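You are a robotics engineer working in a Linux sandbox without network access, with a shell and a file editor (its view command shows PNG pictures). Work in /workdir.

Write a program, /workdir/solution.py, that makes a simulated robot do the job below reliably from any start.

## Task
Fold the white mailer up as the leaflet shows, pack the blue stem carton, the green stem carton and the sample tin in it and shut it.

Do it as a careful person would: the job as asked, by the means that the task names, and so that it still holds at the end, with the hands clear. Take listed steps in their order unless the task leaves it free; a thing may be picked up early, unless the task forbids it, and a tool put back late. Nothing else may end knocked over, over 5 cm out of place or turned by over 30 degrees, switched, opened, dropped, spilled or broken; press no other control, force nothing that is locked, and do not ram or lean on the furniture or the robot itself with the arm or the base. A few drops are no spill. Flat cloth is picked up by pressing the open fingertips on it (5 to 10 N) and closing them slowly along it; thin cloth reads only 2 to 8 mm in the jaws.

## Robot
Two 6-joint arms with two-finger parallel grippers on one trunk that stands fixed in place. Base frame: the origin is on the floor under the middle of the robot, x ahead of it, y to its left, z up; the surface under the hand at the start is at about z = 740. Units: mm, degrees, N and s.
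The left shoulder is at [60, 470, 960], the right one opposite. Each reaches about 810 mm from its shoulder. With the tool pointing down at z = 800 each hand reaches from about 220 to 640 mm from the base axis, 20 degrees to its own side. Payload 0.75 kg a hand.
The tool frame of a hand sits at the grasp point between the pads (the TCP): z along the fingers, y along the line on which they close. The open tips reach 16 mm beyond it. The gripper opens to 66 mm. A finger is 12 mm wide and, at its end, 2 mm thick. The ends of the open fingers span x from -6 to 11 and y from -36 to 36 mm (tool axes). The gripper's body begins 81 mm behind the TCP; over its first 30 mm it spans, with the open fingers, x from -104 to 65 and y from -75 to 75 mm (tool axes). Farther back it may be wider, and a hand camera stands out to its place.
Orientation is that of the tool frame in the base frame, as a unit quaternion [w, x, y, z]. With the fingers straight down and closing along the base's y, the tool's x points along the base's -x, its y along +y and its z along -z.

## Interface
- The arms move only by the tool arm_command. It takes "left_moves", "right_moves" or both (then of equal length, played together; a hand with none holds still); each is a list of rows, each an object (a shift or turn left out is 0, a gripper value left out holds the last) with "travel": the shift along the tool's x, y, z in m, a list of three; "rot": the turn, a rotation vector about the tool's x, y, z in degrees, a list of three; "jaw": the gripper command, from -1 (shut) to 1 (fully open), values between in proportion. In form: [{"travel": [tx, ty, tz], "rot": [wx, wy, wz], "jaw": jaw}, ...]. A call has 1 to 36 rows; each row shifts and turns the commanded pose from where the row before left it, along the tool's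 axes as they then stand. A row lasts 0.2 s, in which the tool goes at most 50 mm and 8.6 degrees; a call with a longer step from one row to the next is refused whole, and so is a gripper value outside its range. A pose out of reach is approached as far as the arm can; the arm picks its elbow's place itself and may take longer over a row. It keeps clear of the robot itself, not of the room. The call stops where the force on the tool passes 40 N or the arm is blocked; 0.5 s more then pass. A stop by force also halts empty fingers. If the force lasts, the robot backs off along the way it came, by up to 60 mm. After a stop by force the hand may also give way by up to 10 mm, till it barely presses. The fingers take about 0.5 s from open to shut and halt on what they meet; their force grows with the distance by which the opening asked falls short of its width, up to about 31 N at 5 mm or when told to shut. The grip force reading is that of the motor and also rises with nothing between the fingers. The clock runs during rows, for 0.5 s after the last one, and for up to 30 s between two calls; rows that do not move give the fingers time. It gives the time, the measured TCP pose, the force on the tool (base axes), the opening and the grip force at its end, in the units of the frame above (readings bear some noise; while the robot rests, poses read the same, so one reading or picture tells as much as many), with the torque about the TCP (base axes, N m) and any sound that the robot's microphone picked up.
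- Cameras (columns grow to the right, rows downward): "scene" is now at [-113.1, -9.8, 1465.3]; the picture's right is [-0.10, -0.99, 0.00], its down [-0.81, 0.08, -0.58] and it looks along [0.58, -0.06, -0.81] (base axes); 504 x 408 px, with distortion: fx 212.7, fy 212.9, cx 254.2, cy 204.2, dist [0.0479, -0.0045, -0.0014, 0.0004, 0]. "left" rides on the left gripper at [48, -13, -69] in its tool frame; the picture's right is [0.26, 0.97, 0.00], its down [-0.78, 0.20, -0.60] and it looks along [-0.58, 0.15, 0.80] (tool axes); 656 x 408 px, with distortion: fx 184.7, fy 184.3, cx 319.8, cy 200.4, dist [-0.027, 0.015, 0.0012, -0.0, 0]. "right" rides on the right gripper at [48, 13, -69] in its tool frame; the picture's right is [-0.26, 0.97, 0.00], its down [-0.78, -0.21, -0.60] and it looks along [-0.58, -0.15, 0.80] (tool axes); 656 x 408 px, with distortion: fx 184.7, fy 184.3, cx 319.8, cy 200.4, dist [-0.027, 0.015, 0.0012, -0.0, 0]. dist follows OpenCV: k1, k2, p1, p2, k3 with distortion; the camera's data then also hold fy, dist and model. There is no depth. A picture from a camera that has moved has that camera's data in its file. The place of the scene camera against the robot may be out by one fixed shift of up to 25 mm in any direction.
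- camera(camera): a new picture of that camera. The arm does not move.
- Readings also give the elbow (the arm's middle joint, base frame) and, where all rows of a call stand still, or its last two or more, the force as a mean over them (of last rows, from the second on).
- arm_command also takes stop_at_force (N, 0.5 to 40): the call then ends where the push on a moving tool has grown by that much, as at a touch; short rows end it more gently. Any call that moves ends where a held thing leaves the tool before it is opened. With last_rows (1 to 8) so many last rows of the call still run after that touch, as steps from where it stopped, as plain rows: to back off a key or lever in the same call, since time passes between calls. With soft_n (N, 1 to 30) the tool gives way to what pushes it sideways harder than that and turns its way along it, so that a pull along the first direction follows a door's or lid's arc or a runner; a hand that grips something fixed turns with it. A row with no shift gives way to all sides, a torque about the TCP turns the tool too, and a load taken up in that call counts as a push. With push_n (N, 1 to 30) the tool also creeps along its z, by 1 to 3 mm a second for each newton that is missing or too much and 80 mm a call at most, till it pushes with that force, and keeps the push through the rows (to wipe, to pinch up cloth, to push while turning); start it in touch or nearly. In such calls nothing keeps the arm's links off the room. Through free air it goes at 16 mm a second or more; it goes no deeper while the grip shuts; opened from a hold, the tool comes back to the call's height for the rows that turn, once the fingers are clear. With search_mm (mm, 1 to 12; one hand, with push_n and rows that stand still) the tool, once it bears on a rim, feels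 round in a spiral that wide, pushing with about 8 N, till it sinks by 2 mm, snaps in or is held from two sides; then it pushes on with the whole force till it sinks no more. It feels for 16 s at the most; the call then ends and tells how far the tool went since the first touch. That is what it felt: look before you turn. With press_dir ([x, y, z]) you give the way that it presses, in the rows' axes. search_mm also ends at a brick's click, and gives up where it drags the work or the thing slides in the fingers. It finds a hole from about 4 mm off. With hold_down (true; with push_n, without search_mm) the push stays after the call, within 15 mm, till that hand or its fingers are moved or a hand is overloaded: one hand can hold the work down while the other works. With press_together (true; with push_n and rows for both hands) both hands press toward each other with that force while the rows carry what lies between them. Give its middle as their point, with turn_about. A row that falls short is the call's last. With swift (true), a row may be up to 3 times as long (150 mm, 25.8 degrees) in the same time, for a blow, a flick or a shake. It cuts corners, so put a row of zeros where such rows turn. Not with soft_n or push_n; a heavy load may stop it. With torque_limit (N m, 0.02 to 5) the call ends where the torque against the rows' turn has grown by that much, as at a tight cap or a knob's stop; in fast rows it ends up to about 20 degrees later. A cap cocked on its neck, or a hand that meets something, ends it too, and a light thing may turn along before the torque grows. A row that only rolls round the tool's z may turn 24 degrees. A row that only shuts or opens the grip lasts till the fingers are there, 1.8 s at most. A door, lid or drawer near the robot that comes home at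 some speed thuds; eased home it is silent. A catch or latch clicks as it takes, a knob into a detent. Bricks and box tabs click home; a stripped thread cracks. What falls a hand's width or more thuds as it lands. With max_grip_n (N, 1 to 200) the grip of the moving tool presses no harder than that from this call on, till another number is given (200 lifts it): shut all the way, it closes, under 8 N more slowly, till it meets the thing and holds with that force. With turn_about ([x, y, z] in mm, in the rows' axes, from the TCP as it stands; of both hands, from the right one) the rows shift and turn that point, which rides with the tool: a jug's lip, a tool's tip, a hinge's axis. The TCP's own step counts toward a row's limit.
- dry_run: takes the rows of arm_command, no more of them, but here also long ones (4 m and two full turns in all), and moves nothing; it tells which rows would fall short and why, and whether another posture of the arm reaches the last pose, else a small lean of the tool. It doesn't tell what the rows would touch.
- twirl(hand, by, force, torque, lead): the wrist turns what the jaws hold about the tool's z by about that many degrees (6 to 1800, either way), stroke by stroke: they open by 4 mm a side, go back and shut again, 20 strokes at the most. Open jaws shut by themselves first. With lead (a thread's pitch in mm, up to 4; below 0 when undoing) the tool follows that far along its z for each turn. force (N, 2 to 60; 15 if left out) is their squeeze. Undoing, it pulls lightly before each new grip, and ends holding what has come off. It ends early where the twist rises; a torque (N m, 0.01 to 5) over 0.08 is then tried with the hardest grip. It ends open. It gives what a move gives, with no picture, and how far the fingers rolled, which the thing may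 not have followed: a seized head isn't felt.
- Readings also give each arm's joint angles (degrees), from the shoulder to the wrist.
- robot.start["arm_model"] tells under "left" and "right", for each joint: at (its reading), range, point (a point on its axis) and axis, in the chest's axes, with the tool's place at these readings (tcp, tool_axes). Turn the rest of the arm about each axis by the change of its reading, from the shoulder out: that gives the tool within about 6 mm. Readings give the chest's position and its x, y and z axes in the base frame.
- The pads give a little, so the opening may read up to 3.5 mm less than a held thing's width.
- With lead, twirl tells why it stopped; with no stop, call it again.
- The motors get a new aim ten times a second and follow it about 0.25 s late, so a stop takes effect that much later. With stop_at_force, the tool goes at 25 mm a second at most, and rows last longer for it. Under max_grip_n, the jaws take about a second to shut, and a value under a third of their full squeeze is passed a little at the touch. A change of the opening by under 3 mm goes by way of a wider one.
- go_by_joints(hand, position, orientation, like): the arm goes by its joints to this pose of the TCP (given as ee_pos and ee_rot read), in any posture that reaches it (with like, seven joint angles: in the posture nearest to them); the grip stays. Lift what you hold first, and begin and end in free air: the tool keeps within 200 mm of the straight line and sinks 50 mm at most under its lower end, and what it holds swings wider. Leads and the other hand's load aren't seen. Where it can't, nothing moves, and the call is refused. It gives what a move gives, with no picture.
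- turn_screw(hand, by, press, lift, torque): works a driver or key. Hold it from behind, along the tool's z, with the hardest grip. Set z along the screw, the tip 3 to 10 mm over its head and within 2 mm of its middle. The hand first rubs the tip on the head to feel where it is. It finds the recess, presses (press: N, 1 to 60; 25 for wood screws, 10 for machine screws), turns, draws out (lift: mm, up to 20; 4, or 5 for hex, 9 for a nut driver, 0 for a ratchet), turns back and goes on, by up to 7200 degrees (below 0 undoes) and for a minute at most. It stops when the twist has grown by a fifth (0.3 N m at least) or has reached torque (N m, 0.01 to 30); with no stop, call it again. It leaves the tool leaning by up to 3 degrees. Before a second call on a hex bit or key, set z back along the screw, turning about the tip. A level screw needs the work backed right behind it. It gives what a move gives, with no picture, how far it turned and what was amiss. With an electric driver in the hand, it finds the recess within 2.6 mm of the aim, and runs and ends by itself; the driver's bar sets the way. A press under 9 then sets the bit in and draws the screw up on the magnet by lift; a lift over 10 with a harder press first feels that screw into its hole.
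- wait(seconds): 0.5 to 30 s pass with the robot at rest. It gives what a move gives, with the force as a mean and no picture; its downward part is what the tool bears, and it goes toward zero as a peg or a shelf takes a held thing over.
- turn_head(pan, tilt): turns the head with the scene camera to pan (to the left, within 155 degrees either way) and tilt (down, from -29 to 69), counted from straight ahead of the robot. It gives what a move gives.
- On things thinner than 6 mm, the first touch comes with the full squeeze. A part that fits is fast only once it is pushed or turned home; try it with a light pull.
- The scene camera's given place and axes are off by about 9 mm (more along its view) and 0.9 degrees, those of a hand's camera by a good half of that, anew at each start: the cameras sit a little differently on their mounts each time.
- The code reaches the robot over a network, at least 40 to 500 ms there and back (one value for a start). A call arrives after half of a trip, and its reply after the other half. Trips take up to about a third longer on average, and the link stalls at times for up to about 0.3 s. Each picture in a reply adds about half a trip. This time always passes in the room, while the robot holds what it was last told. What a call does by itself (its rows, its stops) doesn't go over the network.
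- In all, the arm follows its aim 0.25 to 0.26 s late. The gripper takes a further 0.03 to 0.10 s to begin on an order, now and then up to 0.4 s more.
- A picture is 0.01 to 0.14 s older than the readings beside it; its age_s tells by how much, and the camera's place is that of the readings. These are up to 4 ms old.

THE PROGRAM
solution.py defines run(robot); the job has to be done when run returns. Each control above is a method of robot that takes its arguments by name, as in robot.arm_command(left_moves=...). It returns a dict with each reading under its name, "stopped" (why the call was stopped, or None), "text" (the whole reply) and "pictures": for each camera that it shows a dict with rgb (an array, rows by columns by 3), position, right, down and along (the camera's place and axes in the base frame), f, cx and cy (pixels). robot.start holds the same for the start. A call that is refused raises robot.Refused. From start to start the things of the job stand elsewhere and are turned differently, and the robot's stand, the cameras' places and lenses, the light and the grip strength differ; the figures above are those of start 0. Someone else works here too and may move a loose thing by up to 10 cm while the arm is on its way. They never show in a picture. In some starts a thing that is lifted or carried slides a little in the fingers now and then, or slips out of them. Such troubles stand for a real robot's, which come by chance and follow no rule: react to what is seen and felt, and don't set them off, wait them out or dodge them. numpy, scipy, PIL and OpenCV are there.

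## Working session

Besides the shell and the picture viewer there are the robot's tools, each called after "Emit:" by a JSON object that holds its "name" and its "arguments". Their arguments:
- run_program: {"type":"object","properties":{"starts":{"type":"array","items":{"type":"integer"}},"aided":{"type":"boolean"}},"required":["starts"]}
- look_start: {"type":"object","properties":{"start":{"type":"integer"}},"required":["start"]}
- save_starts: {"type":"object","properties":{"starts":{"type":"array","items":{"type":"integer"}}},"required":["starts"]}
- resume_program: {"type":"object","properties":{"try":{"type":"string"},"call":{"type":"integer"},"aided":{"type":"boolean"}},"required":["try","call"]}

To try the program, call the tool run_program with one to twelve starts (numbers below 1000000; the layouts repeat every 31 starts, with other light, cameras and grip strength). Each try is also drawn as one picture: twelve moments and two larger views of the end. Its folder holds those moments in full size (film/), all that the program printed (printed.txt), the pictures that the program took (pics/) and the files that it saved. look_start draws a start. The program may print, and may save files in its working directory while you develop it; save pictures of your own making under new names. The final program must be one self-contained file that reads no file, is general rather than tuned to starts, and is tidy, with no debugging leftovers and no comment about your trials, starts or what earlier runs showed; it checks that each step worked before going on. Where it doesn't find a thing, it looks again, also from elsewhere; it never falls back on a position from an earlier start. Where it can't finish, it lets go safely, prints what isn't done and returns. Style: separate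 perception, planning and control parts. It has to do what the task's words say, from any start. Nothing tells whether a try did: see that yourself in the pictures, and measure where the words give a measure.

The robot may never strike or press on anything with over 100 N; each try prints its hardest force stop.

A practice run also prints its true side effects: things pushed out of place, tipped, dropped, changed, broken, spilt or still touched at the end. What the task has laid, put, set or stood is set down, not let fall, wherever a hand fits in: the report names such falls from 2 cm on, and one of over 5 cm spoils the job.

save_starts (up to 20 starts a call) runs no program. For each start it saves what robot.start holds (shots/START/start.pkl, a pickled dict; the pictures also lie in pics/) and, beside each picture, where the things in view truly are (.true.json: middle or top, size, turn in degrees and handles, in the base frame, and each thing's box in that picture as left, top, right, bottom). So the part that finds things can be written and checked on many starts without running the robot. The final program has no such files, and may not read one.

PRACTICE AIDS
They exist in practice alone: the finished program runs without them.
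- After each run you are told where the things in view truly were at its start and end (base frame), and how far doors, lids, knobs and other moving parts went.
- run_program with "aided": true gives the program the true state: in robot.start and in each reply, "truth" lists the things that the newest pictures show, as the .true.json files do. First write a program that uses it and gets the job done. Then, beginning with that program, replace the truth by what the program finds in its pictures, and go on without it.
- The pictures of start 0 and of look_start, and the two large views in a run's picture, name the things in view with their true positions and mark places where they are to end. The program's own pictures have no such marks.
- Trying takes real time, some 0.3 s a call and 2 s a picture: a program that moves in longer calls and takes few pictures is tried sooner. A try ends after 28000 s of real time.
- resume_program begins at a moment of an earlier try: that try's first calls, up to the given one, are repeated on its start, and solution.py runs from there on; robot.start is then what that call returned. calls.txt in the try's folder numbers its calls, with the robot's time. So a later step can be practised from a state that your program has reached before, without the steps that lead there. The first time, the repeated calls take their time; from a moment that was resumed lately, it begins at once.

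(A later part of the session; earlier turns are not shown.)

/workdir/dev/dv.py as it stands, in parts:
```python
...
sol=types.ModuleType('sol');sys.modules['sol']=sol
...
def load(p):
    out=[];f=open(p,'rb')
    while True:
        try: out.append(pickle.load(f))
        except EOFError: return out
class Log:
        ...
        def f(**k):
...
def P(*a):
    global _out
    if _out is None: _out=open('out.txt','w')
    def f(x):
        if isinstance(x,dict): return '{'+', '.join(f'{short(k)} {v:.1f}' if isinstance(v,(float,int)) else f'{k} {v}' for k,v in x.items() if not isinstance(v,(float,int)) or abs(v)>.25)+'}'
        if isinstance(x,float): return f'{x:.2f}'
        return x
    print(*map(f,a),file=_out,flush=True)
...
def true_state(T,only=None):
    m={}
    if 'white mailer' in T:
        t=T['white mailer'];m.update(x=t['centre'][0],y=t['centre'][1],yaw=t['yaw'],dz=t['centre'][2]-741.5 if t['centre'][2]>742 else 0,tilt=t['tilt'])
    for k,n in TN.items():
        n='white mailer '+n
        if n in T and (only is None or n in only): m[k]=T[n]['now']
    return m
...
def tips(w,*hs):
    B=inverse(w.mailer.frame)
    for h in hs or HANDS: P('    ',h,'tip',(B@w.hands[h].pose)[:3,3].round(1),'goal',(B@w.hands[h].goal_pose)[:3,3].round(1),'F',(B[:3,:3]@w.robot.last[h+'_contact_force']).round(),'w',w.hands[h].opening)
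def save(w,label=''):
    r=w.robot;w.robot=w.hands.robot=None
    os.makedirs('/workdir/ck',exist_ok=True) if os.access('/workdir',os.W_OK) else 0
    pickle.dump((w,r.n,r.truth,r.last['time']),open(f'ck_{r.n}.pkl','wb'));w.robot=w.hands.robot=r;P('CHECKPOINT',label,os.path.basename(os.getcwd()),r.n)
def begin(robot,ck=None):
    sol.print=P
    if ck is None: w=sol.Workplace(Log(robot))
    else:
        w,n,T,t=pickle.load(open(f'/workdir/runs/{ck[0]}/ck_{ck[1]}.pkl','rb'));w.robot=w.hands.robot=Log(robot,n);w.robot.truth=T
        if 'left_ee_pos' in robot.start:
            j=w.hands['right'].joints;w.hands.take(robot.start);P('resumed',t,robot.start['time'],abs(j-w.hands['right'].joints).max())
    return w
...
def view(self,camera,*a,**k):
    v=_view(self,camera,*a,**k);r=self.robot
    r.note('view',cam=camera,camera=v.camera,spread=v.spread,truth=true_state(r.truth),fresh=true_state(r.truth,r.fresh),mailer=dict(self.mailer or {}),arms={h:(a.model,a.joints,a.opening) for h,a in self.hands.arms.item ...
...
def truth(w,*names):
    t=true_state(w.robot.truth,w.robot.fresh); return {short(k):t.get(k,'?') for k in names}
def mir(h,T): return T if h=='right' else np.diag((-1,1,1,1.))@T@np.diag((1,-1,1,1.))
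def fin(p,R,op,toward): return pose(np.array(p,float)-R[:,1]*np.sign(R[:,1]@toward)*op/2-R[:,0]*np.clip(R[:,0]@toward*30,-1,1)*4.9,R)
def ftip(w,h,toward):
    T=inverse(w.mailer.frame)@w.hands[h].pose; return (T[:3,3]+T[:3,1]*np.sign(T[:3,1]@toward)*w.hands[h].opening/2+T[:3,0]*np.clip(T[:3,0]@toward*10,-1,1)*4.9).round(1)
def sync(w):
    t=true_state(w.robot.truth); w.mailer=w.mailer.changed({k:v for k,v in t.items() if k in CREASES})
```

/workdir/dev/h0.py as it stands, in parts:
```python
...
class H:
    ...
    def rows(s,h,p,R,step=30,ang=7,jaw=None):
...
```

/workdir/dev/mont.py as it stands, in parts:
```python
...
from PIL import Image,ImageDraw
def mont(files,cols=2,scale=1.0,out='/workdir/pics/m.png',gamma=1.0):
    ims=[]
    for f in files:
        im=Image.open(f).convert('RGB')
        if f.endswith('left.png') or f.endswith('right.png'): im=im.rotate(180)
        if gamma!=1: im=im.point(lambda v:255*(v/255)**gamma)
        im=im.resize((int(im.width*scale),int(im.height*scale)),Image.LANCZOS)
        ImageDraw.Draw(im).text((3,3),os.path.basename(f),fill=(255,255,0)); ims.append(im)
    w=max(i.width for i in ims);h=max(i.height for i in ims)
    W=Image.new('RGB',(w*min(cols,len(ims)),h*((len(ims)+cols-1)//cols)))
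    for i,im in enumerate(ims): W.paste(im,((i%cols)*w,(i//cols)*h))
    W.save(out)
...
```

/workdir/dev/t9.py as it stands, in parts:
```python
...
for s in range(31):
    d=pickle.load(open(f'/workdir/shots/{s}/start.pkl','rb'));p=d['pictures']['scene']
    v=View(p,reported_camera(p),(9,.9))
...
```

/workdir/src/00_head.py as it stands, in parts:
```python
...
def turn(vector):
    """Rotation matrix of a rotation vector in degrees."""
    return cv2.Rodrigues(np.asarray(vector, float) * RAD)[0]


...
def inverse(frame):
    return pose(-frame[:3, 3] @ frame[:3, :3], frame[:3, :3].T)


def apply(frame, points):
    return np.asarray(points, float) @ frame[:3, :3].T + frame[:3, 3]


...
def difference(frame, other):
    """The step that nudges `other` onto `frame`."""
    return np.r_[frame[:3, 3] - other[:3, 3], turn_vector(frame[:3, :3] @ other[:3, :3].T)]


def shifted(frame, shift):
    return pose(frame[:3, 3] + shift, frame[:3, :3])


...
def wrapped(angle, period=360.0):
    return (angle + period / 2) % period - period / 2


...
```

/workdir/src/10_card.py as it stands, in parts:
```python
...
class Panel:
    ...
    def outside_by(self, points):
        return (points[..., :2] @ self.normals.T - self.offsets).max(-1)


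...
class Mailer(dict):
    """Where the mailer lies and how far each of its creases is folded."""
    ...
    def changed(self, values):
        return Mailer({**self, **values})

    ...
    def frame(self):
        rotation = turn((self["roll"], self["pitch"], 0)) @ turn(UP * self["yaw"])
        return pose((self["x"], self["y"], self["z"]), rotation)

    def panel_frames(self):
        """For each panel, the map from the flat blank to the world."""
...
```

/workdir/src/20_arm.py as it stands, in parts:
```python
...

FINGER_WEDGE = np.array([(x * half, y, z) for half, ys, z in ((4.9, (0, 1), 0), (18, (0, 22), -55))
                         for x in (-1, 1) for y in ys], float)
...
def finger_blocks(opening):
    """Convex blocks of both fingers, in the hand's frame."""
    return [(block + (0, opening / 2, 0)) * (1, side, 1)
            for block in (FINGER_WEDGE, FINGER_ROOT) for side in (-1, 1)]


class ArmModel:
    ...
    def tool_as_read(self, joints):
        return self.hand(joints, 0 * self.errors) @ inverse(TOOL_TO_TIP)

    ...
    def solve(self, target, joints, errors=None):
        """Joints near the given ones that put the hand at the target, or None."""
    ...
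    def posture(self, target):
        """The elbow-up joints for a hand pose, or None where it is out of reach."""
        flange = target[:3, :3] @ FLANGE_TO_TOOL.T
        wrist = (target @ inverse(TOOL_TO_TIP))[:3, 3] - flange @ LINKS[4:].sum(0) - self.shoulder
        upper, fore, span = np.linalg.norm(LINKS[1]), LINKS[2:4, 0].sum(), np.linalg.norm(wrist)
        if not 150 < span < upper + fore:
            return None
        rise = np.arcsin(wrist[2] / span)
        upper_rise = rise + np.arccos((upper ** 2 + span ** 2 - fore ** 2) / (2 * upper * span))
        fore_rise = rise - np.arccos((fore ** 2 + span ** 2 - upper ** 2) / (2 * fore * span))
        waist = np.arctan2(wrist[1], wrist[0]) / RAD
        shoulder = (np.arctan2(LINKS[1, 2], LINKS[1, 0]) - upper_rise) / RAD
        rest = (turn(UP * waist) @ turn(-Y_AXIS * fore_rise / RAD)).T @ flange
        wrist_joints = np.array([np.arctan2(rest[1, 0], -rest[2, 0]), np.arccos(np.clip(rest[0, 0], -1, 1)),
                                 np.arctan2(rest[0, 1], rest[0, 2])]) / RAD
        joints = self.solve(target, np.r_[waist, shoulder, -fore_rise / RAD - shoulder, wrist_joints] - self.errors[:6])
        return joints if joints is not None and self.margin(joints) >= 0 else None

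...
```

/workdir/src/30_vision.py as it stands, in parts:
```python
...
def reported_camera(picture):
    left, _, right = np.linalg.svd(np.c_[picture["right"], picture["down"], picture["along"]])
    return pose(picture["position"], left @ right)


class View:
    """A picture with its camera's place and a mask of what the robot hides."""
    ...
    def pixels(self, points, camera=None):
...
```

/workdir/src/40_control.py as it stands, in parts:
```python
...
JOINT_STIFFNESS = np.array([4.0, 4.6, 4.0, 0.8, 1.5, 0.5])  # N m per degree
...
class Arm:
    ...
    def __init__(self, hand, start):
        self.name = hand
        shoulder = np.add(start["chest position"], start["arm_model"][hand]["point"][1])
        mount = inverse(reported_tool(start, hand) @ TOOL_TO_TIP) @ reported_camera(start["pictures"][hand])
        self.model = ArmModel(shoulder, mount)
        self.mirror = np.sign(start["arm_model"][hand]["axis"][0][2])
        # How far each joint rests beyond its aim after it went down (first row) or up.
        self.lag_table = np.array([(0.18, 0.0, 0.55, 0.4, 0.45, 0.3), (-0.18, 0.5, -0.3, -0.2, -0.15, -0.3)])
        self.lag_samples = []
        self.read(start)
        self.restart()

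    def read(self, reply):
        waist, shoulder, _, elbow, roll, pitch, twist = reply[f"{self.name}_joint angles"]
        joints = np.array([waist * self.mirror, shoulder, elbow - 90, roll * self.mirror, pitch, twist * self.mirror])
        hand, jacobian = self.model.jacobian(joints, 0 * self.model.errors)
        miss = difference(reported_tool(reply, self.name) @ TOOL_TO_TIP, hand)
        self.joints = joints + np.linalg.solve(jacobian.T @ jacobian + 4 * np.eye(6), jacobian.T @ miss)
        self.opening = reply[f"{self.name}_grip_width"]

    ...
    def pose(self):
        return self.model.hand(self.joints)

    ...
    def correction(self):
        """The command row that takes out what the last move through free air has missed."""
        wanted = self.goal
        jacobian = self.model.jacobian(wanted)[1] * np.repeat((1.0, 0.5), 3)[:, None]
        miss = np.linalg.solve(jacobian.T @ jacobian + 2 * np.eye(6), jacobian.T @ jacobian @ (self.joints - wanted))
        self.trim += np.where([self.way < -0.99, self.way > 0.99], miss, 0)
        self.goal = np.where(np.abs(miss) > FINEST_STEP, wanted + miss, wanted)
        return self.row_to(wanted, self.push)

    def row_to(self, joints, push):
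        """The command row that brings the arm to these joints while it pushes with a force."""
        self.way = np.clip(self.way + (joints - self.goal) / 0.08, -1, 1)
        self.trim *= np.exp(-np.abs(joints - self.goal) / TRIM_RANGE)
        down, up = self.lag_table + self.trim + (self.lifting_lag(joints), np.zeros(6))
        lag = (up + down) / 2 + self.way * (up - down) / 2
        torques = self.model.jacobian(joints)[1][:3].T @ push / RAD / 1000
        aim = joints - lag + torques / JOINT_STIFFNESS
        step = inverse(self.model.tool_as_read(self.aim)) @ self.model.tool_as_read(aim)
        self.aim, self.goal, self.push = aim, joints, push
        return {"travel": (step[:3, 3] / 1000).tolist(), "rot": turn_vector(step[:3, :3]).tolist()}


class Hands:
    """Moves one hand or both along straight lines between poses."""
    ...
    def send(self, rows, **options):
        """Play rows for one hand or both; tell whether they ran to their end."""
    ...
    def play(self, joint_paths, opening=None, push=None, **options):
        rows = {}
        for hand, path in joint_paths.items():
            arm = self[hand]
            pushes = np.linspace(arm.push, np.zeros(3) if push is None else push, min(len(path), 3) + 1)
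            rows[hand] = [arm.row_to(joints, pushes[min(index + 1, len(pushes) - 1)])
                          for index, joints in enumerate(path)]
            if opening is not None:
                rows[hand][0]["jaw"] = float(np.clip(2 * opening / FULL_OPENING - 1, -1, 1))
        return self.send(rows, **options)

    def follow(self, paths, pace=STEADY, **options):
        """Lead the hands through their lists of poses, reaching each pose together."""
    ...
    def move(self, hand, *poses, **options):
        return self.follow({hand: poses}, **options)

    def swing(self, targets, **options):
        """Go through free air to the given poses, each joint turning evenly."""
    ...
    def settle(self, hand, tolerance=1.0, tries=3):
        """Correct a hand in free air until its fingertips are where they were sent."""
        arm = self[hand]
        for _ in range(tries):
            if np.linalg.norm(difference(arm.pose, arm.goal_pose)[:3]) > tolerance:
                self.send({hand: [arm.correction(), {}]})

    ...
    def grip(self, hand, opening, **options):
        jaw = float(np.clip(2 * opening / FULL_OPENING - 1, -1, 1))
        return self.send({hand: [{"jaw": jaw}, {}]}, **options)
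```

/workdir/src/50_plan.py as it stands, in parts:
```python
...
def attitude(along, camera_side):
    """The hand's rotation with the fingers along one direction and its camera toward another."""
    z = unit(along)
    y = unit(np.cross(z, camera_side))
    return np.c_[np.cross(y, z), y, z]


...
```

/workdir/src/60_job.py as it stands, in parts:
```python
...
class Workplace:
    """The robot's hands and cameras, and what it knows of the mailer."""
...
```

Emit:
{"name": "resume_program", "arguments": {"try": "019_start14", "call": 117, "aided": true}}

```text
start 14: the program crashed; ended at 287 s after 34 calls; force stops 0; side effects: stem mailer back is still touched; picture: runs/022_start14/film.png
truly, at the start (base frame, mm): white mailer middle [390.0, -103.0, 741.0], turned -97.0 degrees; blue stem carton middle [433.0, 169.0, 749.0], turned 9.0 degrees; white mailer inside top [394.0, -104.0, 743.0], turned -97.0 degrees; green stem carton middle [411.0, -459.0, 749.0], turned -29.0 degrees; sample tin middle [474.0, -349.0, 748.0], turned -98.0 degrees; white mailer right inner wall middle [365.0, -291.0, 741.0], turned to 0.0 degrees (shut 90.0, open 0.0); white mailer right wall top middle [370.0, -257.0, 741.0], turned to 0.0 degrees (shut 90.0, open 0.0); white mailer right outer wall middle [374.0, -222.0, 741.0], turned to -0.0 degrees (shut 90.0, open 0.0); white mailer right front ear middle [292.0, -200.0, 741.0], turned to -0.0 degrees (shut 90.0, open 0.0); white mailer right back ear middle [459.0, -222.0, 741.0], turned to 0.0 degrees (shut 90.0, open 0.0); white mailer left front ear middle [321.0, 16.0, 741.0], turned to -0.0 degrees (shut 90.0, open 0.0); white mailer right lid wing middle [545.0, -225.0, 741.0],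 turned to 0.0 degrees (shut 90.0, open 0.0); white mailer left outer wall middle [405.0, 16.0, 741.0], turned to -0.0 degrees (shut 90.0, open 0.0); white mailer left wall top middle [410.0, 50.0, 741.0], turned to 0.0 degrees (shut 90.0, open 0.0); white mailer front wall middle [305.0, -92.0, 741.0], turned to 0.0 degrees (shut 90.0, open 0.0); white mailer back wall middle [475.0, -114.0, 741.0], turned to -0.0 degrees (shut 90.0, open 0.0)
truly, at the end (base frame, mm): white mailer middle [413.0, -109.0, 742.0], turned -89.0 degrees; blue stem carton middle [433.0, 169.0, 749.0], turned 9.0 degrees; white mailer inside top [417.0, -109.0, 743.0], turned -89.0 degrees; green stem carton middle [330.0, -523.0, 749.0], turned 0.0 degrees; sample tin middle [519.0, -486.0, 748.0], turned -100.0 degrees; white mailer left back ear middle [495.0, 1.0, 742.0], turned to 0.2 degrees (shut 90.0, open 0.0); white mailer back wall middle [498.0, -108.0, 741.0], turned to 0.1 degrees (shut 90.0, open 0.0); white mailer left lid wing middle [581.0, -6.0, 742.0], turned to 0.1 degrees (shut 90.0, open 0.0); white mailer right back ear middle [499.0, -216.0, 742.0], turned to 0.0 degrees (shut 90.0, open 0.0); white mailer lid middle [582.0, -106.0, 742.0], turned to 0.1 degrees (shut 90.0, open 0.0); white mailer left outer wall middle [411.0, 11.0, 742.0], turned to 0.1 degrees (shut 90.0, open 0.0); white mailer left wall top middle [410.0, 46.0, 742.0], turned to -0.1 degrees (shut 90.0, open 0.0); white mailer right outer wall middle [415.0, -229.0, 742.0], turned to 0.0 degrees (shut 90.0, open 0.0); white mailer right wall top middle [415.0, -264.0, 742.0], turned to 0.3 degrees (shut 90.0, open 0.0); white mailer right lid wing middle [584.0, -206.0, 742.0], turned to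 0.0 degrees (shut 90.0, open 0.0); white mailer right inner wall middle [416.0, -298.0, 742.0], turned to 0.0 degrees (shut 90.0, open 0.0)
truly, parts that move: white mailer right inner wall turns from 90 (shut) to 0 (open) degrees: 0 at the start, 0 to 0.1 on the way, 0 at the end; white mailer right wall top turns from 90 (shut) to 0 (open) degrees: 0 at the start, 0 to 0.3 on the way, 0.3 at the end; white mailer right outer wall turns from 90 (shut) to 0 (open) degrees: -0 at the start, -0 to -0 on the way, 0 at the end; white mailer right front ear turns from 90 (shut) to 0 (open) degrees: -0 at the start, -0 to -0 on the way, 0 at the end; white mailer right back ear turns from 90 (shut) to 0 (open) degrees: 0 at the start, 0 to 7.1 on the way, 0 at the end; white mailer left front ear turns from 90 (shut) to 0 (open) degrees: -0 at the start, -0 to -0 on the way, 0 at the end; white mailer right lid wing turns from 90 (shut) to 0 (open) degrees: 0 at the start, 0 to 0 on the way, 0 at the end; white mailer left outer wall turns from 90 (shut) to 0 (open) degrees: -0 at the start, -0 to 0.1 on the way, 0.1 at the end
Traceback (most recent call last):
  File "solution.py", line 12, in run
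    hold(50,hy)
    ~~~~^^^^^^^
  File "solution.py", line 9, in hold
    H.move('left',shifted(H['left'].pose,30*UP)); H.move('left',L(30),L(8),pace=20,opening=30); H.move('left',L(1.5),pace=3,push=-18*UP); tips(w,'left')
    ~~~~~~^^^^^^^^^^^^^^^^^^^^^^^^^^^^^^^^^^^^^^
  File "/workdir/src/40_control.py", line 140, in move
    return self.follow({hand: poses}, **options)
           ~~~~~~~~~~~^^^^^^^^^^^^^^^^^^^^^^^^^^
  File "/workdir/src/40_control.py", line 137, in follow
    return self.play({hand: path[1:] for hand, path in joint_paths.items()}, **options)
           ~~~~~~~~~^^^^^^^^^^^^^^^^^^^^^^^^^^^^^^^^^^^^^^^^^^^^^^^^^^^^^^^^^^^^^^^^^^^
  File "/workdir/src/40_control.py", line 122, in play
    return self.send(rows, **options)
           ~~~~~~~~~^^^^^^^^^^^^^^^^^
  File "/workdir/src/40_control.py", line 107, in send
    if self.take(self.robot.arm_command(**moves, **options))["stopped"]:
                 ~~~~~~~~~~~~~~~~~~~~~~^^^^^^^^^^^^^^^^^^^^
  File "/workdir/dev/dv.py", line 19, in f
    r=getattr(s.r,n)(**k); s.n+=1; pickle.dump((n,dict(k,n=s.n),r),s.f); s.f.flush()
Refused: row 1 steps farther than a row can; nothing moved
```

```bash
cd /workdir && ./o
```

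```text
== /workdir/runs/022_start14
resumed 245.00 245.00 0.01
     left tip [-47.6 -80.4   4.1] goal [-46.  -80.    4.3] F [-1.  1. 19.] w 29.80
right front ear 1.00 {x 416.5, y -109.0, z 741.5, yaw -88.3, Rtop 0.3}
down [139.5  -1. ] rel [ 4.4 -1. ] ang [0.0]
closed [135.1  -1.1] rel [ 0.  -1.1] ang [0.0]
2 [135.3  -1. ] rel [ 0.2 -1. ] ang [0.0]
4 [134.8   1.3] rel [-0.3  1.3] ang [0.0]
6 [134.9   2.8] rel [-0.2  2.8] ang [0.0]
off [142.6  24.6] rel [ 7.5 24.6] ang [0.0]
  >> 134 left hand out of reach, approached as far as the arm can: row 3 (row 3: joint 2 at its end (1 is at the shoulder); short by 19.0 mm and 2.0 degrees)
     left tip [-47.7  80.3   4.4] goal [-46.   80.    4.3] F [18. 18. 11.] w 29.80
right back ear 0.98 {x 412.8, y -105.4, z 741.5, yaw -88.6, Rtop 0.3}
down [138.7  -0.9] rel [ 3.6 -0.9] ang [0.0]
closed [134.1  -1. ] rel [-1. -1.] ang [-0.0]
2 [134.1  -1.1] rel [-1.  -1.1] ang [0.0]
4 [134.3   0.1] rel [-0.8 -1.2] ang [1.4]
6 [134.1   1.9] rel [-1.  -1.2] ang [3.6]
8 [134.1   4.2] rel [-0.8 -1.1] ang [6.1]
10 [134.    5.2] rel [-0.8 -1. ] ang [7.1]
13 [129.3  11.3] rel [-5.8 11.3] ang [0.0]
off [140.6  27.3] rel [ 5.5 27.3] ang [0.0]
14:50:08
```

```bash
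cd /workdir && python3 - <<'E'
p='src/40_control.py'; s=open(p).read()
s=s.replace('''        return self.row_to(wanted, self.push)

    def row_to(self, joints, push):
        """The command row that brings the arm to these joints while it pushes with a force."""
''','''        return self.row_to(self.aim_for(wanted, self.push))

    def aim_for(self, joints, push):
        """The aim that brings the arm to these joints while it pushes with a force."""
''')
s=s.replace('''        aim = joints - lag + torques / JOINT_STIFFNESS
        step = inverse(self.model.tool_as_read(self.aim)) @ self.model.tool_as_read(aim)
        self.aim, self.goal, self.push = aim, joints, push
        return''','''        self.goal, self.push = joints, push
        return np.clip(joints - lag + torques / JOINT_STIFFNESS, *JOINT_RANGE.T)

    def rows_needed(self, aim):
        step = difference(self.model.tool_as_read(aim), self.model.tool_as_read(self.aim))
        return int(max(np.linalg.norm(step[:3]) / 46, np.linalg.norm(step[3:]) / 8)) + 1

    def row_to(self, aim):
        step = inverse(self.model.tool_as_read(self.aim)) @ self.model.tool_as_read(aim)
        self.aim = aim
        return''')
old=s[s.index("        rows = {}\n        for hand, path in joint_paths"):s.index("        return self.send(rows, **options)")]
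new='''        rows, aims = {hand: [] for hand in joint_paths}, {}
        for hand, path in joint_paths.items():
            pushes = np.linspace(self[hand].push, np.zeros(3) if push is None else push, min(len(path), 3) + 1)
            aims[hand] = [self[hand].aim_for(joints, pushes[min(index + 1, len(pushes) - 1)])
                          for index, joints in enumerate(path)]
        for together in zip(*aims.values()):
            count = max(self[hand].rows_needed(aim) for hand, aim in zip(aims, together))
            for hand, aim in zip(aims, together):
                rows[hand] += map(self[hand].row_to, np.linspace(self[hand].aim, aim, count + 1)[1:])
        if opening is not None:
            for hand in rows:
                rows[hand][0]["jaw"] = float(np.clip(2 * opening / FULL_OPENING - 1, -1, 1))
'''
open(p,'w').write(s.replace(old,new))
E
cat > solution.py <<'E'
import sys; sys.path.insert(0,'/workdir/dev')
from dv import *
def run(robot):
    w=begin(robot,('019_start14',117)); H=w.hands
    B=w.mailer.frame
    RL=attitude((-.7,.3,-1),(-1,0,0))
    def hold(x,y,RL=RL):
        L=lambda z: B@mir('left',fin((x,y,z),RL,0,-UP))
        H.move('left',shifted(H['left'].pose,30*UP),opening=0); H.move('left',L(30),L(8),pace=20); H.move('left',L(1.5),pace=3,push=-20*UP); tips(w,'left')
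    R=attitude(-UP,(0,-1,0))
    hold(60,-78)
    name,y,x0,r='right front ear',-78,84.8,50.3; e=x0+r
    H.move('right',B@pose((130,y,60),R),pace=25)
    for T,over,twice in ((0,5,0),(0,8,0),(0,12,0),(0,6,1),(12,5,0),(12,8,0),(12,12,0),(20,6,1),(6,8,0)):
        s=1 if T else -1
        op=50 if T else 10
        H.move('right',B@pose((110,y+40,60),R),opening=op,pace=25)
        sync(w); f=Fit([w.view('right')],w.mailer,{'x':10,'y':10,'yaw':5}); w.mailer=f.mailer; P('VAR',T,over,twice,f.agreement,w.mailer); B=w.mailer.frame
        def at(x,z,op): return B@fin((x,y,z),turn((0,T,0))@R,op,(s,0,-1))
        o=[]
        def show(l):
            sync(w); p=ftip(w,'right',(s,0,-1)); q=apply(inverse(w.mailer.panel_frames()[name])@B,p)
            o.extend([l,(q[[0,2]]-(x0+r,0)).round(1),w.mailer[name],'|'])
        for stage in range(twice+1):
            op=50 if T else 10
            H.move('right',at(e+3,12,op),at(e+3,5,op)); H.settle('right')
            H.move('right',at(e+3,-1.5,op),pace=3,push=-1*UP); show('down')
            op-=s*2*(3+over); H.grip('right',op); show('in')
            for a in (4,8,13)[:1 if stage<twice else 3]:
                H.move('right',at(x0+r*np.cos(a*RAD)-over,-1.5+r*np.sin(a*RAD),op),pace=1.5); show(a)
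            H.grip('right',50 if T else 10); show('off')
        P(*o); op=50 if T else 10
        H.move('right',at(e+3,25,op),at(e-10,25,op),at(e-10,1,op),at(e-10,25,op))
    save(w)
E
```

```text
(no output)
```

Emit:
{"name": "resume_program", "arguments": {"try": "019_start14", "call": 117, "aided": true}}

```text
start 14: the program ran to its end; ended at 407 s after 128 calls; force stops 0; side effects: stem mailer front is still touched; picture: runs/023_start14/film.png
truly, at the start (base frame, mm): white mailer middle [390.0, -103.0, 741.0], turned -97.0 degrees; blue stem carton middle [433.0, 169.0, 749.0], turned 9.0 degrees; white mailer inside top [394.0, -104.0, 743.0], turned -97.0 degrees; green stem carton middle [411.0, -459.0, 749.0], turned -29.0 degrees; sample tin middle [474.0, -349.0, 748.0], turned -98.0 degrees; white mailer right inner wall middle [365.0, -291.0, 741.0], turned to 0.0 degrees (shut 90.0, open 0.0); white mailer right wall top middle [370.0, -257.0, 741.0], turned to 0.0 degrees (shut 90.0, open 0.0); white mailer right outer wall middle [374.0, -222.0, 741.0], turned to -0.0 degrees (shut 90.0, open 0.0); white mailer right front ear middle [292.0, -200.0, 741.0], turned to -0.0 degrees (shut 90.0, open 0.0); white mailer right back ear middle [459.0, -222.0, 741.0], turned to 0.0 degrees (shut 90.0, open 0.0); white mailer left front ear middle [321.0, 16.0, 741.0], turned to -0.0 degrees (shut 90.0, open 0.0); white mailer right lid wing middle [545.0, -225.0, 741.0], turned to 0.0 degrees (shut 90.0, open 0.0); white mailer left outer wall middle [405.0, 16.0, 741.0], turned to -0.0 degrees (shut 90.0, open 0.0); white mailer left wall top middle [410.0, 50.0, 741.0], turned to 0.0 degrees (shut 90.0, open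 0.0); white mailer front wall middle [305.0, -92.0, 741.0], turned to 0.0 degrees (shut 90.0, open 0.0); white mailer back wall middle [475.0, -114.0, 741.0], turned to -0.0 degrees (shut 90.0, open 0.0)
truly, at the end (base frame, mm): white mailer middle [418.0, -109.0, 742.0], turned -87.0 degrees; blue stem carton middle [433.0, 169.0, 749.0], turned 9.0 degrees; white mailer inside top [422.0, -109.0, 743.0], turned -87.0 degrees; green stem carton middle [330.0, -523.0, 749.0], turned 0.0 degrees; sample tin middle [519.0, -486.0, 748.0], turned -100.0 degrees; white mailer left front ear middle [328.0, -5.0, 742.0], turned to 0.2 degrees (shut 90.0, open 0.0); white mailer right front ear middle [340.0, -222.0, 742.0], turned to -0.0 degrees (shut 90.0, open 0.0); white mailer front wall middle [333.0, -114.0, 741.0], turned to 0.1 degrees (shut 90.0, open 0.0); white mailer right outer wall middle [424.0, -229.0, 742.0], turned to 0.0 degrees (shut 90.0, open 0.0); white mailer left outer wall middle [411.0, 11.0, 742.0], turned to 0.1 degrees (shut 90.0, open 0.0); white mailer right wall top middle [426.0, -264.0, 742.0], turned to 0.2 degrees (shut 90.0, open 0.0); white mailer left wall top middle [410.0, 46.0, 742.0], turned to -0.1 degrees (shut 90.0, open 0.0); white mailer right inner wall middle [428.0, -298.0, 742.0], turned to 0.0 degrees (shut 90.0, open 0.0); white mailer left inner wall middle [408.0, 80.0, 742.0], turned to -0.1 degrees (shut 90.0, open 0.0); white mailer right back ear middle [508.0, -213.0, 742.0], turned to 0.0 degrees (shut 90.0, open 0.0); white mailer left back ear middle [496.0, 4.0, 742.0], turned to 0.1 degrees (shut 90.0, open 0.0)
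truly, parts that move: white mailer right inner wall turns from 90 (shut) to 0 (open) degrees: 0 at the start, 0 to 0.1 on the way, 0 at the end; white mailer right wall top turns from 90 (shut) to 0 (open) degrees: 0 at the start, 0 to 0.3 on the way, 0.2 at the end; white mailer right outer wall turns from 90 (shut) to 0 (open) degrees: -0 at the start, -0 to -0 on the way, 0 at the end; white mailer right front ear turns from 90 (shut) to 0 (open) degrees: -0 at the start, -0.1 to 11.8 on the way, -0 at the end; white mailer right back ear turns from 90 (shut) to 0 (open) degrees: 0 at the start, 0 to 0.1 on the way, 0 at the end; white mailer left front ear turns from 90 (shut) to 0 (open) degrees: -0 at the start, -0 to 0.2 on the way, 0.2 at the end; white mailer right lid wing turns from 90 (shut) to 0 (open) degrees: 0 at the start, 0 to 0.1 on the way, 0.1 at the end; white mailer left outer wall turns from 90 (shut) to 0 (open) degrees: -0 at the start, -0 to 0.1 on the way, 0.1 at the end
```

```bash
cd /workdir && ./o
```

```text
== /workdir/runs/023_start14
resumed 245.00 245.00 0.01
     left tip [-57.4 -79.8   4. ] goal [-55.9 -78.8   4.1] F [ 2.  5. 20.] w 0.00
VAR 0 5 0 0.99 {x 415.2, y -110.4, z 741.5, yaw -88.1, Rtop 0.3}
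down [ 2.6 -1. ] 0.00 | in [ 1.9 -1.4] -0.00 | 4 [ 1.5 -1.6] 2.50 | 8 [ 1.5 -1.7] 5.20 | 13 [ 1.2 -1.8] 10.00 | off [ 2.  11.4] -0.00 |
VAR 0 8 0 0.99 {x 415.5, y -109.9, z 741.5, yaw -88.0, Rtop 0.3}
down [ 4.3 -1.5] -0.00 | in [ 2.  -1.5] -0.10 | 4 [ 2.1 -1.5] 0.70 | 8 [ 1.7 -1.6] 5.50 | 13 [ 1.2 -1.5] 8.80 | off [ 1.6 11.2] -0.00 |
VAR 0 12 0 0.98 {x 415.9, y -109.1, z 741.5, yaw -87.8, Rtop 0.3}
down [ 4.5 -1.3] -0.00 | in [ 2.2 -1.5] -0.10 | 4 [ 2.  -1.5] -0.00 | 8 [ 2.1 -1.5] 2.00 | 13 [ 1.5 -1.8] 6.60 | off [ 1.2 11.4] 0.20 |
VAR 0 6 1 0.99 {x 416.8, y -108.1, z 741.5, yaw -87.4, Rtop 0.3}
down [ 4.6 -1.5] 0.20 | in [ 2.1 -1.6] 0.00 | 4 [ 2.1 -1.7] 1.70 | off [6.9 1.6] 1.30 | down [ 3.5 -2.4] 1.30 | in [ 2.6 -2.7] 1.30 | 4 [ 2.3 -2.9] 2.90 | 8 [ 2.  -2.9] 6.00 | 13 [ 1.6 -3.1] 11.80 | off [ 1.7 11.5] -0.00 |
VAR 12 5 0 0.99 {x 416.8, y -108.0, z 741.5, yaw -87.3, Rtop 0.3}
down [ 3.5 -1.2] -0.00 | in [-0.9 -1. ] -0.00 | 4 [-1.  -1.1] 0.70 | 8 [-1.1 -1. ] 5.30 | 13 [-1.1 -0.7] 9.40 | off [-0.3 10. ] -0.00 |
VAR 12 8 0 0.99 {x 417.2, y -107.3, z 741.5, yaw -87.4, Rtop 0.3}
down [ 3.5 -1.1] -0.00 | in [-0.7 -0.9] -0.00 | 4 [-0.6 -1. ] 0.20 | 8 [-0.7 -1.1] 4.10 | 13 [-0.9 -1.1] 8.10 | off [0.4 9.3] -0.00 |
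VAR 12 12 0 0.99 {x 417.7, y -106.6, z 741.5, yaw -87.0, Rtop 0.3}
down [ 0.9 -0.4] -0.00 | in [-1.3 -1. ] -0.10 | 4 [-1. -1.] -0.10 | 8 [-1.6 -1.3] 3.00 | 13 [-1.4 -0.9] 8.80 | off [1.  7.6] -0.00 |
VAR 20 6 1 0.99 {x 418.0, y -106.0, z 741.5, yaw -86.7, Rtop 0.3}
down [ 4.3 -0.7] -0.00 | in [-0.6  0.4] 0.10 | 4 [-0.7  0.4] 0.10 | off [ 2.6 -0.9] 0.10 | down [ 1.8 -0.8] 0.10 | in [-1.1 -0.7] -0.10 | 4 [-1.2 -0.7] -0.00 | 8 [-1.2 -0.9] 5.50 | 13 [-0.9 -0.9] 9.80 | off [0.6 7.4] -0.00 |
VAR 6 8 0 0.99 {x 418.3, y -106.1, z 741.5, yaw -86.7}
down [ 2.3 -1.3] -0.00 | in [-1.1 -1.3] -0.10 | 4 [-1.1 -1.4] 0.30 | 8 [-1.3 -1.5] 3.80 | 13 [-1.4 -1.3] 8.40 | off [1.1 9.6] -0.00 |
CHECKPOINT  023_start14 245
14:55:41
```

```bash
cd /workdir && rm -f pics/m.png && cat > dev/rect.py <<'E'
import sys,json; sys.path.insert(0,'/workdir/dev')
from dv import *
from PIL import Image,ImageDraw
rows=[]
for s in range(31):
    T={}
    for f in glob.glob(f'/workdir/shots/{s}/pics/*.true.json'): T.update({t['name']:t for t in json.load(open(f))['things']})
    g=lambda n:(*T[n]['centre'][:2],T[n]['yaw']) if n in T else (0,0,0)
    m=Mailer(dict(zip(('x','y','yaw'),g('white mailer'))))
    rows.append((s,*g('white mailer'),*g('blue stem carton'),*g('green stem carton'),*g('sample tin')[:2]))
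print('\n'.join(' '.join(f'{v:.0f}' for v in r) for r in rows))
ims=[]
rows=np.array(rows); pick=[int(rows[rows[:,k].argsort()[i],0]) for k,i in ((5,0),(5,-1),(1,0),(1,-1),(3,0),(3,-1))]
for s in pick:
    p=pickle.load(open(f'/workdir/shots/{s}/start.pkl','rb'))['pictures']['scene']; v=View(p,reported_camera(p),(1,1))
    xs,ys=np.arange(900,100,-2.5),np.arange(500,-800,-2.5); g=np.stack([*np.meshgrid(xs,ys,indexing='ij'),np.full((len(xs),len(ys)),740.)],-1)
    px=v.pixels(g).astype(np.float32); im=cv2.remap(v.rgb,px[...,0],px[...,1],cv2.INTER_CUBIC); im=Image.fromarray((255*(im/255)**.6).astype(np.uint8)); d=ImageDraw.Draw(im)
    for y in range(-600,500,200):
        for x in range(200,900,200): u,r=(500-y)/2.5,(900-x)/2.5; d.ellipse((u-1,r-1,u+1,r+1),fill='red' if y else 'yellow')
    d.text((3,3),str(s),fill='yellow'); ims.append(np.array(im))
Image.fromarray(np.vstack([np.hstack(ims[:3]),np.hstack(ims[3:])])).save('/workdir/pics/m.png')
E
python3 dev/rect.py
```

```text
0 350 -94 -97 372 167 -6 378 -355 40 520 -342
1 319 -144 -98 356 150 15 297 -434 -9 468 -373
2 387 -107 -127 357 125 -9 336 -411 -7 364 -324
3 386 -112 -122 370 134 9 403 -448 -3 481 -391
4 416 -152 -109 469 131 -5 305 -432 -14 458 -416
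5 329 -128 -75 299 137 9 466 -430 -2 522 -264
6 345 -142 -120 297 92 -9 370 -379 35 527 -376
7 378 -164 -84 390 145 8 299 -434 37 612 -297
8 340 -95 -98 369 170 7 343 -399 9 440 -378
9 382 -150 -86 468 126 -10 359 -437 27 474 -394
10 339 -121 -123 314 95 -14 381 -454 -7 359 -377
11 334 -135 -99 322 172 -1 437 -445 -12 471 -348
12 351 -87 -65 393 169 -14 367 -424 25 579 -274
13 340 -95 -120 324 166 -5 350 -405 -24 459 -360
14 390 -103 -97 433 169 9 411 -459 -29 474 -349
15 323 -109 -102 468 114 -31 441 -424 6 588 -306
16 352 -94 -59 364 141 25 431 -452 -13 365 -348
17 413 -142 -121 343 133 14 375 -413 31 512 -400
18 336 -105 -107 388 151 -23 296 -385 -20 540 -376
19 374 -139 -104 320 121 17 332 -420 33 448 -424
20 356 -157 -98 471 147 -23 339 -438 26 472 -399
21 364 -101 -72 482 159 -25 484 -442 30 383 -393
22 355 -103 -72 442 130 -15 346 -399 -12 504 -236
23 352 -87 -74 415 159 18 301 -370 19 448 -428
24 332 -147 -85 428 167 5 422 -421 3 587 -321
25 342 -164 -62 423 106 28 316 -405 17 541 -327
26 409 -123 -114 401 156 1 354 -388 -6 459 -354
27 418 -148 -112 479 125 -13 441 -437 -19 460 -345
28 326 -109 -77 393 150 10 352 -420 -23 544 -374
29 421 -124 -115 362 161 -19 465 -439 -18 435 -350
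30 384 -99 -102 316 154 -11 457 -444 18 478 -352
```

View /workdir/pics/m.png

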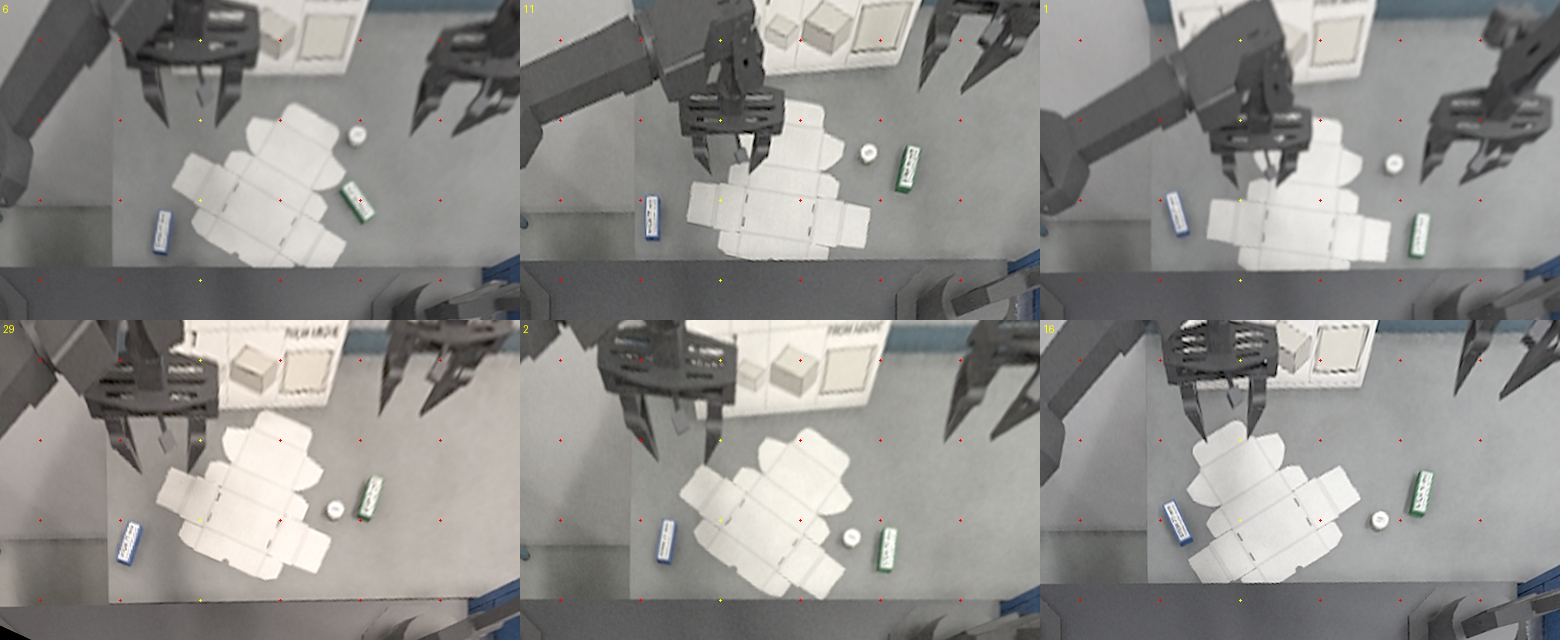

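```bash
cd /workdir && python3 - <<'E'
p='src/20_arm.py'; s=open(p).read()
s=s.replace('''        joints = self.solve(target, np.r_[waist,''','''        if abs(wrist_joints[0]) > 115:
            wrist_joints = wrapped(wrist_joints * (1, -1, 1) + (180, 0, 180))
        joints = self.solve(target, np.r_[waist,''')
s=s.replace("((4.9, (0, 1), 0),","((4.9, (0, 1.5), 0),")
open(p,'w').write(s)
E
cat >> src/50_plan.py <<'E'


def for_hand(hand, frame):
    """A pose in the mailer's frame that was laid out for the right hand, for either hand."""
    return frame if hand == "right" else np.diag((-1.0, 1, 1, 1)) @ frame @ np.diag((1.0, -1, 1, 1))


def stance(hand, along, camera_side):
    """A hand's rotation in the mailer's frame, given as for the right hand."""
    return for_hand(hand, pose(rotation=attitude(along, camera_side)))[:3, :3]


def finger_points(opening):
    """Points along the edges of both fingers, in the hand's frame."""
    share = np.linspace(0, 1, 20)[:, None, None, None]
    return np.concatenate([(share * block[:, None] + (1 - share) * block[None]).reshape(-1, 3)
                           for block in finger_blocks(opening)])


def touching(mailer, name, spot, rotation, face=-1, opening=0.0):
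    """The hand's pose with its fingers against a panel's outer (-1) or inner face, their tips over a spot."""
    panel_frame = mailer.panel_frames()[name]
    hand = pose(apply(panel_frame, (*spot, 0)), mailer.frame[:3, :3] @ rotation)
    points = apply(inverse(panel_frame) @ hand, finger_points(opening))
    depth = (-face * points[PANELS[name].outside_by(points) < 0, 2]).max()
    return shifted(hand, panel_frame[:3, 2] * face * (depth + HALF_THICK))


def angles_between(first, last, step=5.0):
    return np.linspace(first, last, int(abs(last - first) / step) + 2)


def edge_path(mailer, name, spot, rotation, angles, press):
    """Poses in which the side of the shut fingers carries a panel's free edge along its arc."""
    rotation = mailer.frame[:3, :3] @ rotation
    outward = np.cross(UP, PANELS[name].axis)
    points = finger_points(0) @ rotation.T
    foot = points[:, 2].min()
    level = mailer.frame[:3, :3] @ outward
    flank = (points[points[:, 2] < foot + 2 * HALF_THICK] @ -level).max()
    frames = [mailer.changed({name: angle}).panel_frames()[name] for angle in angles]
    return [pose(apply(frame, np.r_[spot, HALF_THICK] - press * outward) + flank * level - (foot + 2 * HALF_THICK) * UP,
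                 rotation) for frame in frames]
E
cat >> src/60_job.py <<'E'

    def at(self, hand, position, along, camera_side):
        return self.mailer.frame @ for_hand(hand, pose(position, attitude(along, camera_side)))

    def withdraw(self, hand, height=150):
        here = self.hands[hand].goal_pose
        self.hands.move(hand, shifted(here, 10 * UP), pace=SLOW)
        self.hands.move(hand, shifted(here, max(11, TABLE_Z + height - here[2, 3]) * UP), pace=25)

    def hold_down(self, hand, name, spot, along, height=110):
        target = touching(self.mailer, name, np.multiply(spot, (SIDE[hand], 1)), stance(hand, along, -X_AXIS), 1)
        self.hands.swing({hand: shifted(target, height * UP)}, opening=0)
        self.hands.move(hand, shifted(target, 8 * UP), pace=25)
        self.hands.move(hand, target, pace=3, push=-18 * UP)

    def lift_edge(self, hand, name, spot, rotation, angle, height=110):
        beside, = edge_path(self.mailer, name, spot, rotation, [0], -4)
        self.hands.swing({hand: shifted(beside, height * UP)}, opening=0)
        self.look(hand)
        beside, = edge_path(self.mailer, name, spot, rotation, [0], -4)
        self.hands.move(hand, shifted(beside, 7 * UP), pace=20)
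        self.hands.settle(hand)
        self.hands.move(hand, beside, pace=3, push=-1.5 * UP)
        path = edge_path(self.mailer, name, spot, rotation, angles_between(0, angle), 7)
        self.hands.move(hand, path[0], pace=3, push=-1.5 * UP)
        self.trace(hand, path[1:], name, pace=1.5)

    def trace(self, hand, path, name, **options):
        self.hands.move(hand, *path, **options)
E
cat >> dev/dv.py <<'E'
STEP=[0]
def trace(self,hand,path,name,**o):
    n=STEP[0] or len(path); out=[]
    ch=[name]
    while PANELS[ch[-1]].parent!='floor': ch.append(PANELS[ch[-1]].parent)
    for i in range(0,len(path),n):
        ok=self.hands.move(hand,*path[i:i+n],**o); t=true_state(self.robot.truth); a=self.hands[hand]
        out.append(' '.join(f'{t.get(k,0):.0f}' for k in ch)+' e'+str((self.mailer.frame[:3,:3].T@(a.pose-a.goal_pose)[:3,3]).round().astype(int)).replace(' ',',').replace(',,',',').replace('[,','['))
        if not ok: break
    P(self.robot.n,'/'.join(map(short,ch)),' | '.join(out),'@',t['x'],t['y'],t['yaw'],t['tilt'])
sol.Workplace.trace=trace
def look(self,*cams,names=()):
    views=[self.view(c) for c in cams]; sync(self); t=true_state(self.robot.truth)
    off=self.__dict__.setdefault('off',{k:self.mailer[k]-t[k] for k in('x','y','yaw')})
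    g=self.mailer.changed({k:t[k]+off[k] for k in off})
    f=Fit(views,g,{'x':2,'y':2,'yaw':1},(5,3,2,2)); self.mailer=f.mailer; P(self.robot.n,'look',f.agreement,self.mailer)
if not hasattr(sol.Workplace,'look'): sol.Workplace.look=look
_play=sol.Hands.play
def play(self,joint_paths,*a,**k):
    msg=set()
    for h,p in joint_paths.items():
        p=np.array([self[h].goal]+list(p))
        if abs(np.diff(p,axis=0)).max()>9: msg.add(f'{h} joint step {abs(np.diff(p,axis=0)).max(0).round()} pitch {abs(p[:,4]).min():.0f}')
        if p[:,2].min()<-42: msg.add(f'{h} far {p[:,2].min():.0f}')
    if msg: P('  !!',self.robot.n+1,*msg)
    return _play(self,joint_paths,*a,**k)
sol.Hands.play=play
E
cat > solution.py <<'E'
import sys; sys.path.insert(0,'/workdir/dev')
from dv import *
def run(robot):
    w=begin(robot,('009_start14',67)); H=w.hands
    w.look()
    t=w.robot.truth['blue stem carton']; c=np.array(t['centre'])+(1,3,0); c[2]=744
    R0=attitude((.2,0,-1),-X_AXIS); R=turn(UP*t['yaw'])@R0; to=(560,168)
    H.swing({'left':pose(c+80*UP,R)},opening=66); H.move('left',pose(c,R)); H.grip('left',0,max_grip_n=12)
    H.move('left',pose(c+20*UP,R),pose((*to,764),R0),pose((*to,744),R0),pace=12); H.grip('left',66,max_grip_n=200); w.withdraw('left')
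    goal=Mailer({'x':390,'y':-10,'yaw':-90})
    R=attitude((-.3,0,-1),(-1,0,0))
    for k in range(3):
        def at(B,z): return {h:[B@mir(h,pose((130,0,z),R))] for h in HANDS}
        B=w.mailer.frame; G=goal.changed({k:goal[k]+.2*(goal[k]-w.mailer[k]) for k in('x','y','yaw')}).frame
        H.swing({h:p[0] for h,p in at(B,50).items()},opening=30)
        H.follow(at(B,9)); H.follow(at(B,3),pace=3,push=-4*UP); H.follow(at(G,3),pace=6,push=-4*UP); H.follow(at(G,100),pace=20)
        w.look('right')
        if np.hypot(w.mailer['x']-390,w.mailer['y']+10)<7 and abs(w.mailer['yaw']+90)<2: break
    save(w)
    STEP[0]=3
    w.hold_down('left','floor',(45,25),(-.75,.1,-1))
    R=stance('right',(0,-.14,-1),(0,-1,0))
    w.lift_edge('right','front',(35,-117),R,60)
    w.trace('right',[touching(w.mailer.changed({'front':a}),'front',(35,-107),R) for a in angles_between(65,92)],'front',pace=4)
    H.move('right',*[touching(w.mailer.changed({'front':a}),'front',(35,-112),R) for a in (80,60)]); w.withdraw('right'); w.look('right','left','scene')
    w.withdraw('left')
    w.hold_down('left','lid',(45,165),(-.75,.3,-1))
    save(w)
    R=stance('right',(0,.4,-1),(0,-1,0))
    w.lift_edge('right','right wing',(131.2,185),R,27)
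    H.move('right',shifted(H['right'].goal_pose,(0,-25,0))); w.look('right','left','scene')
    save(w)
E
```

```text
(no output)
```

Emit:
{"name": "resume_program", "arguments": {"try": "009_start14", "call": 67, "aided": true}}

```text
start 14: the program ran to its end; ended at 255 s after 65 calls; force stops 0; side effects: stem mailer lid is still touched; picture: runs/024_start14/film.png
truly, at the start (base frame, mm): white mailer middle [390.0, -103.0, 741.0], turned -97.0 degrees; blue stem carton middle [433.0, 169.0, 749.0], turned 9.0 degrees; white mailer inside top [394.0, -104.0, 743.0], turned -97.0 degrees; green stem carton middle [411.0, -459.0, 749.0], turned -29.0 degrees; sample tin middle [474.0, -349.0, 748.0], turned -98.0 degrees; white mailer right inner wall middle [365.0, -291.0, 741.0], turned to 0.0 degrees (shut 90.0, open 0.0); white mailer right wall top middle [370.0, -257.0, 741.0], turned to 0.0 degrees (shut 90.0, open 0.0); white mailer right outer wall middle [374.0, -222.0, 741.0], turned to -0.0 degrees (shut 90.0, open 0.0); white mailer right front ear middle [292.0, -200.0, 741.0], turned to -0.0 degrees (shut 90.0, open 0.0); white mailer right back ear middle [459.0, -222.0, 741.0], turned to 0.0 degrees (shut 90.0, open 0.0); white mailer left front ear middle [321.0, 16.0, 741.0], turned to -0.0 degrees (shut 90.0, open 0.0); white mailer right lid wing middle [545.0, -225.0, 741.0], turned to 0.0 degrees (shut 90.0, open 0.0); white mailer left outer wall middle [405.0, 16.0, 741.0], turned to -0.0 degrees (shut 90.0, open 0.0); white mailer left wall top middle [410.0, 50.0, 741.0], turned to 0.0 degrees (shut 90.0, open 0.0); white mailer front wall middle [305.0, -92.0, 741.0], turned to 0.0 degrees (shut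 90.0, open 0.0); white mailer back wall middle [475.0, -114.0, 741.0], turned to -0.0 degrees (shut 90.0, open 0.0)
truly, at the end (base frame, mm): white mailer middle [391.0, -14.0, 742.0], turned -91.0 degrees; blue stem carton middle [558.0, 166.0, 749.0], turned 0.0 degrees; white mailer inside top [395.0, -14.0, 743.0], turned -91.0 degrees; green stem carton middle [411.0, -459.0, 749.0], turned -29.0 degrees; sample tin middle [474.0, -349.0, 748.0], turned -98.0 degrees; white mailer left lid wing middle [562.0, 84.0, 742.0], turned to 0.2 degrees (shut 90.0, open 0.0); white mailer right lid wing middle [559.0, -117.0, 743.0], turned to 2.7 degrees (shut 90.0, open 0.0); white mailer lid middle [561.0, -17.0, 741.0], turned to 0.0 degrees (shut 90.0, open 0.0); white mailer left back ear middle [477.0, 94.0, 742.0], turned to 0.2 degrees (shut 90.0, open 0.0); white mailer back wall middle [477.0, -15.0, 741.0], turned to -0.0 degrees (shut 90.0, open 0.0); white mailer tuck flap middle [641.0, -18.0, 741.0], turned to 0.1 degrees (shut 90.0, open 0.0); white mailer right back ear middle [474.0, -124.0, 742.0], turned to 0.0 degrees (shut 90.0, open 0.0); white mailer left outer wall middle [393.0, 106.0, 742.0], turned to 0.0 degrees (shut 90.0, open 0.0); white mailer right wall top middle [389.0, -169.0, 742.0], turned to 0.2 degrees (shut 90.0, open 0.0); white mailer right outer wall middle [389.0, -134.0, 742.0], turned to -0.0 degrees (shut 90.0, open 0.0); white mailer right inner wall middle [388.0, -203.0, 742.0], turned to -0.0 degrees (shut 90.0, open 0.0)
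truly, parts that move: white mailer right inner wall turns from 90 (shut) to 0 (open) degrees: 0 at the start, 0 to 0 on the way, -0 at the end; white mailer right wall top turns from 90 (shut) to 0 (open) degrees: 0 at the start, 0 to 0.3 on the way, 0.2 at the end; white mailer right outer wall turns from 90 (shut) to 0 (open) degrees: -0 at the start, -0 to 0.2 on the way, -0 at the end; white mailer right front ear turns from 90 (shut) to 0 (open) degrees: -0 at the start, -0 to -0 on the way, 0 at the end; white mailer right back ear turns from 90 (shut) to 0 (open) degrees: 0 at the start, 0 to 0 on the way, 0 at the end; white mailer left front ear turns from 90 (shut) to 0 (open) degrees: -0 at the start, -0 to -0 on the way, 0 at the end; white mailer right lid wing turns from 90 (shut) to 0 (open) degrees: 0 at the start, 0 to 18.6 on the way, 2.7 at the end; white mailer left outer wall turns from 90 (shut) to 0 (open) degrees: -0 at the start, -0 to 0.1 on the way, 0 at the end
```

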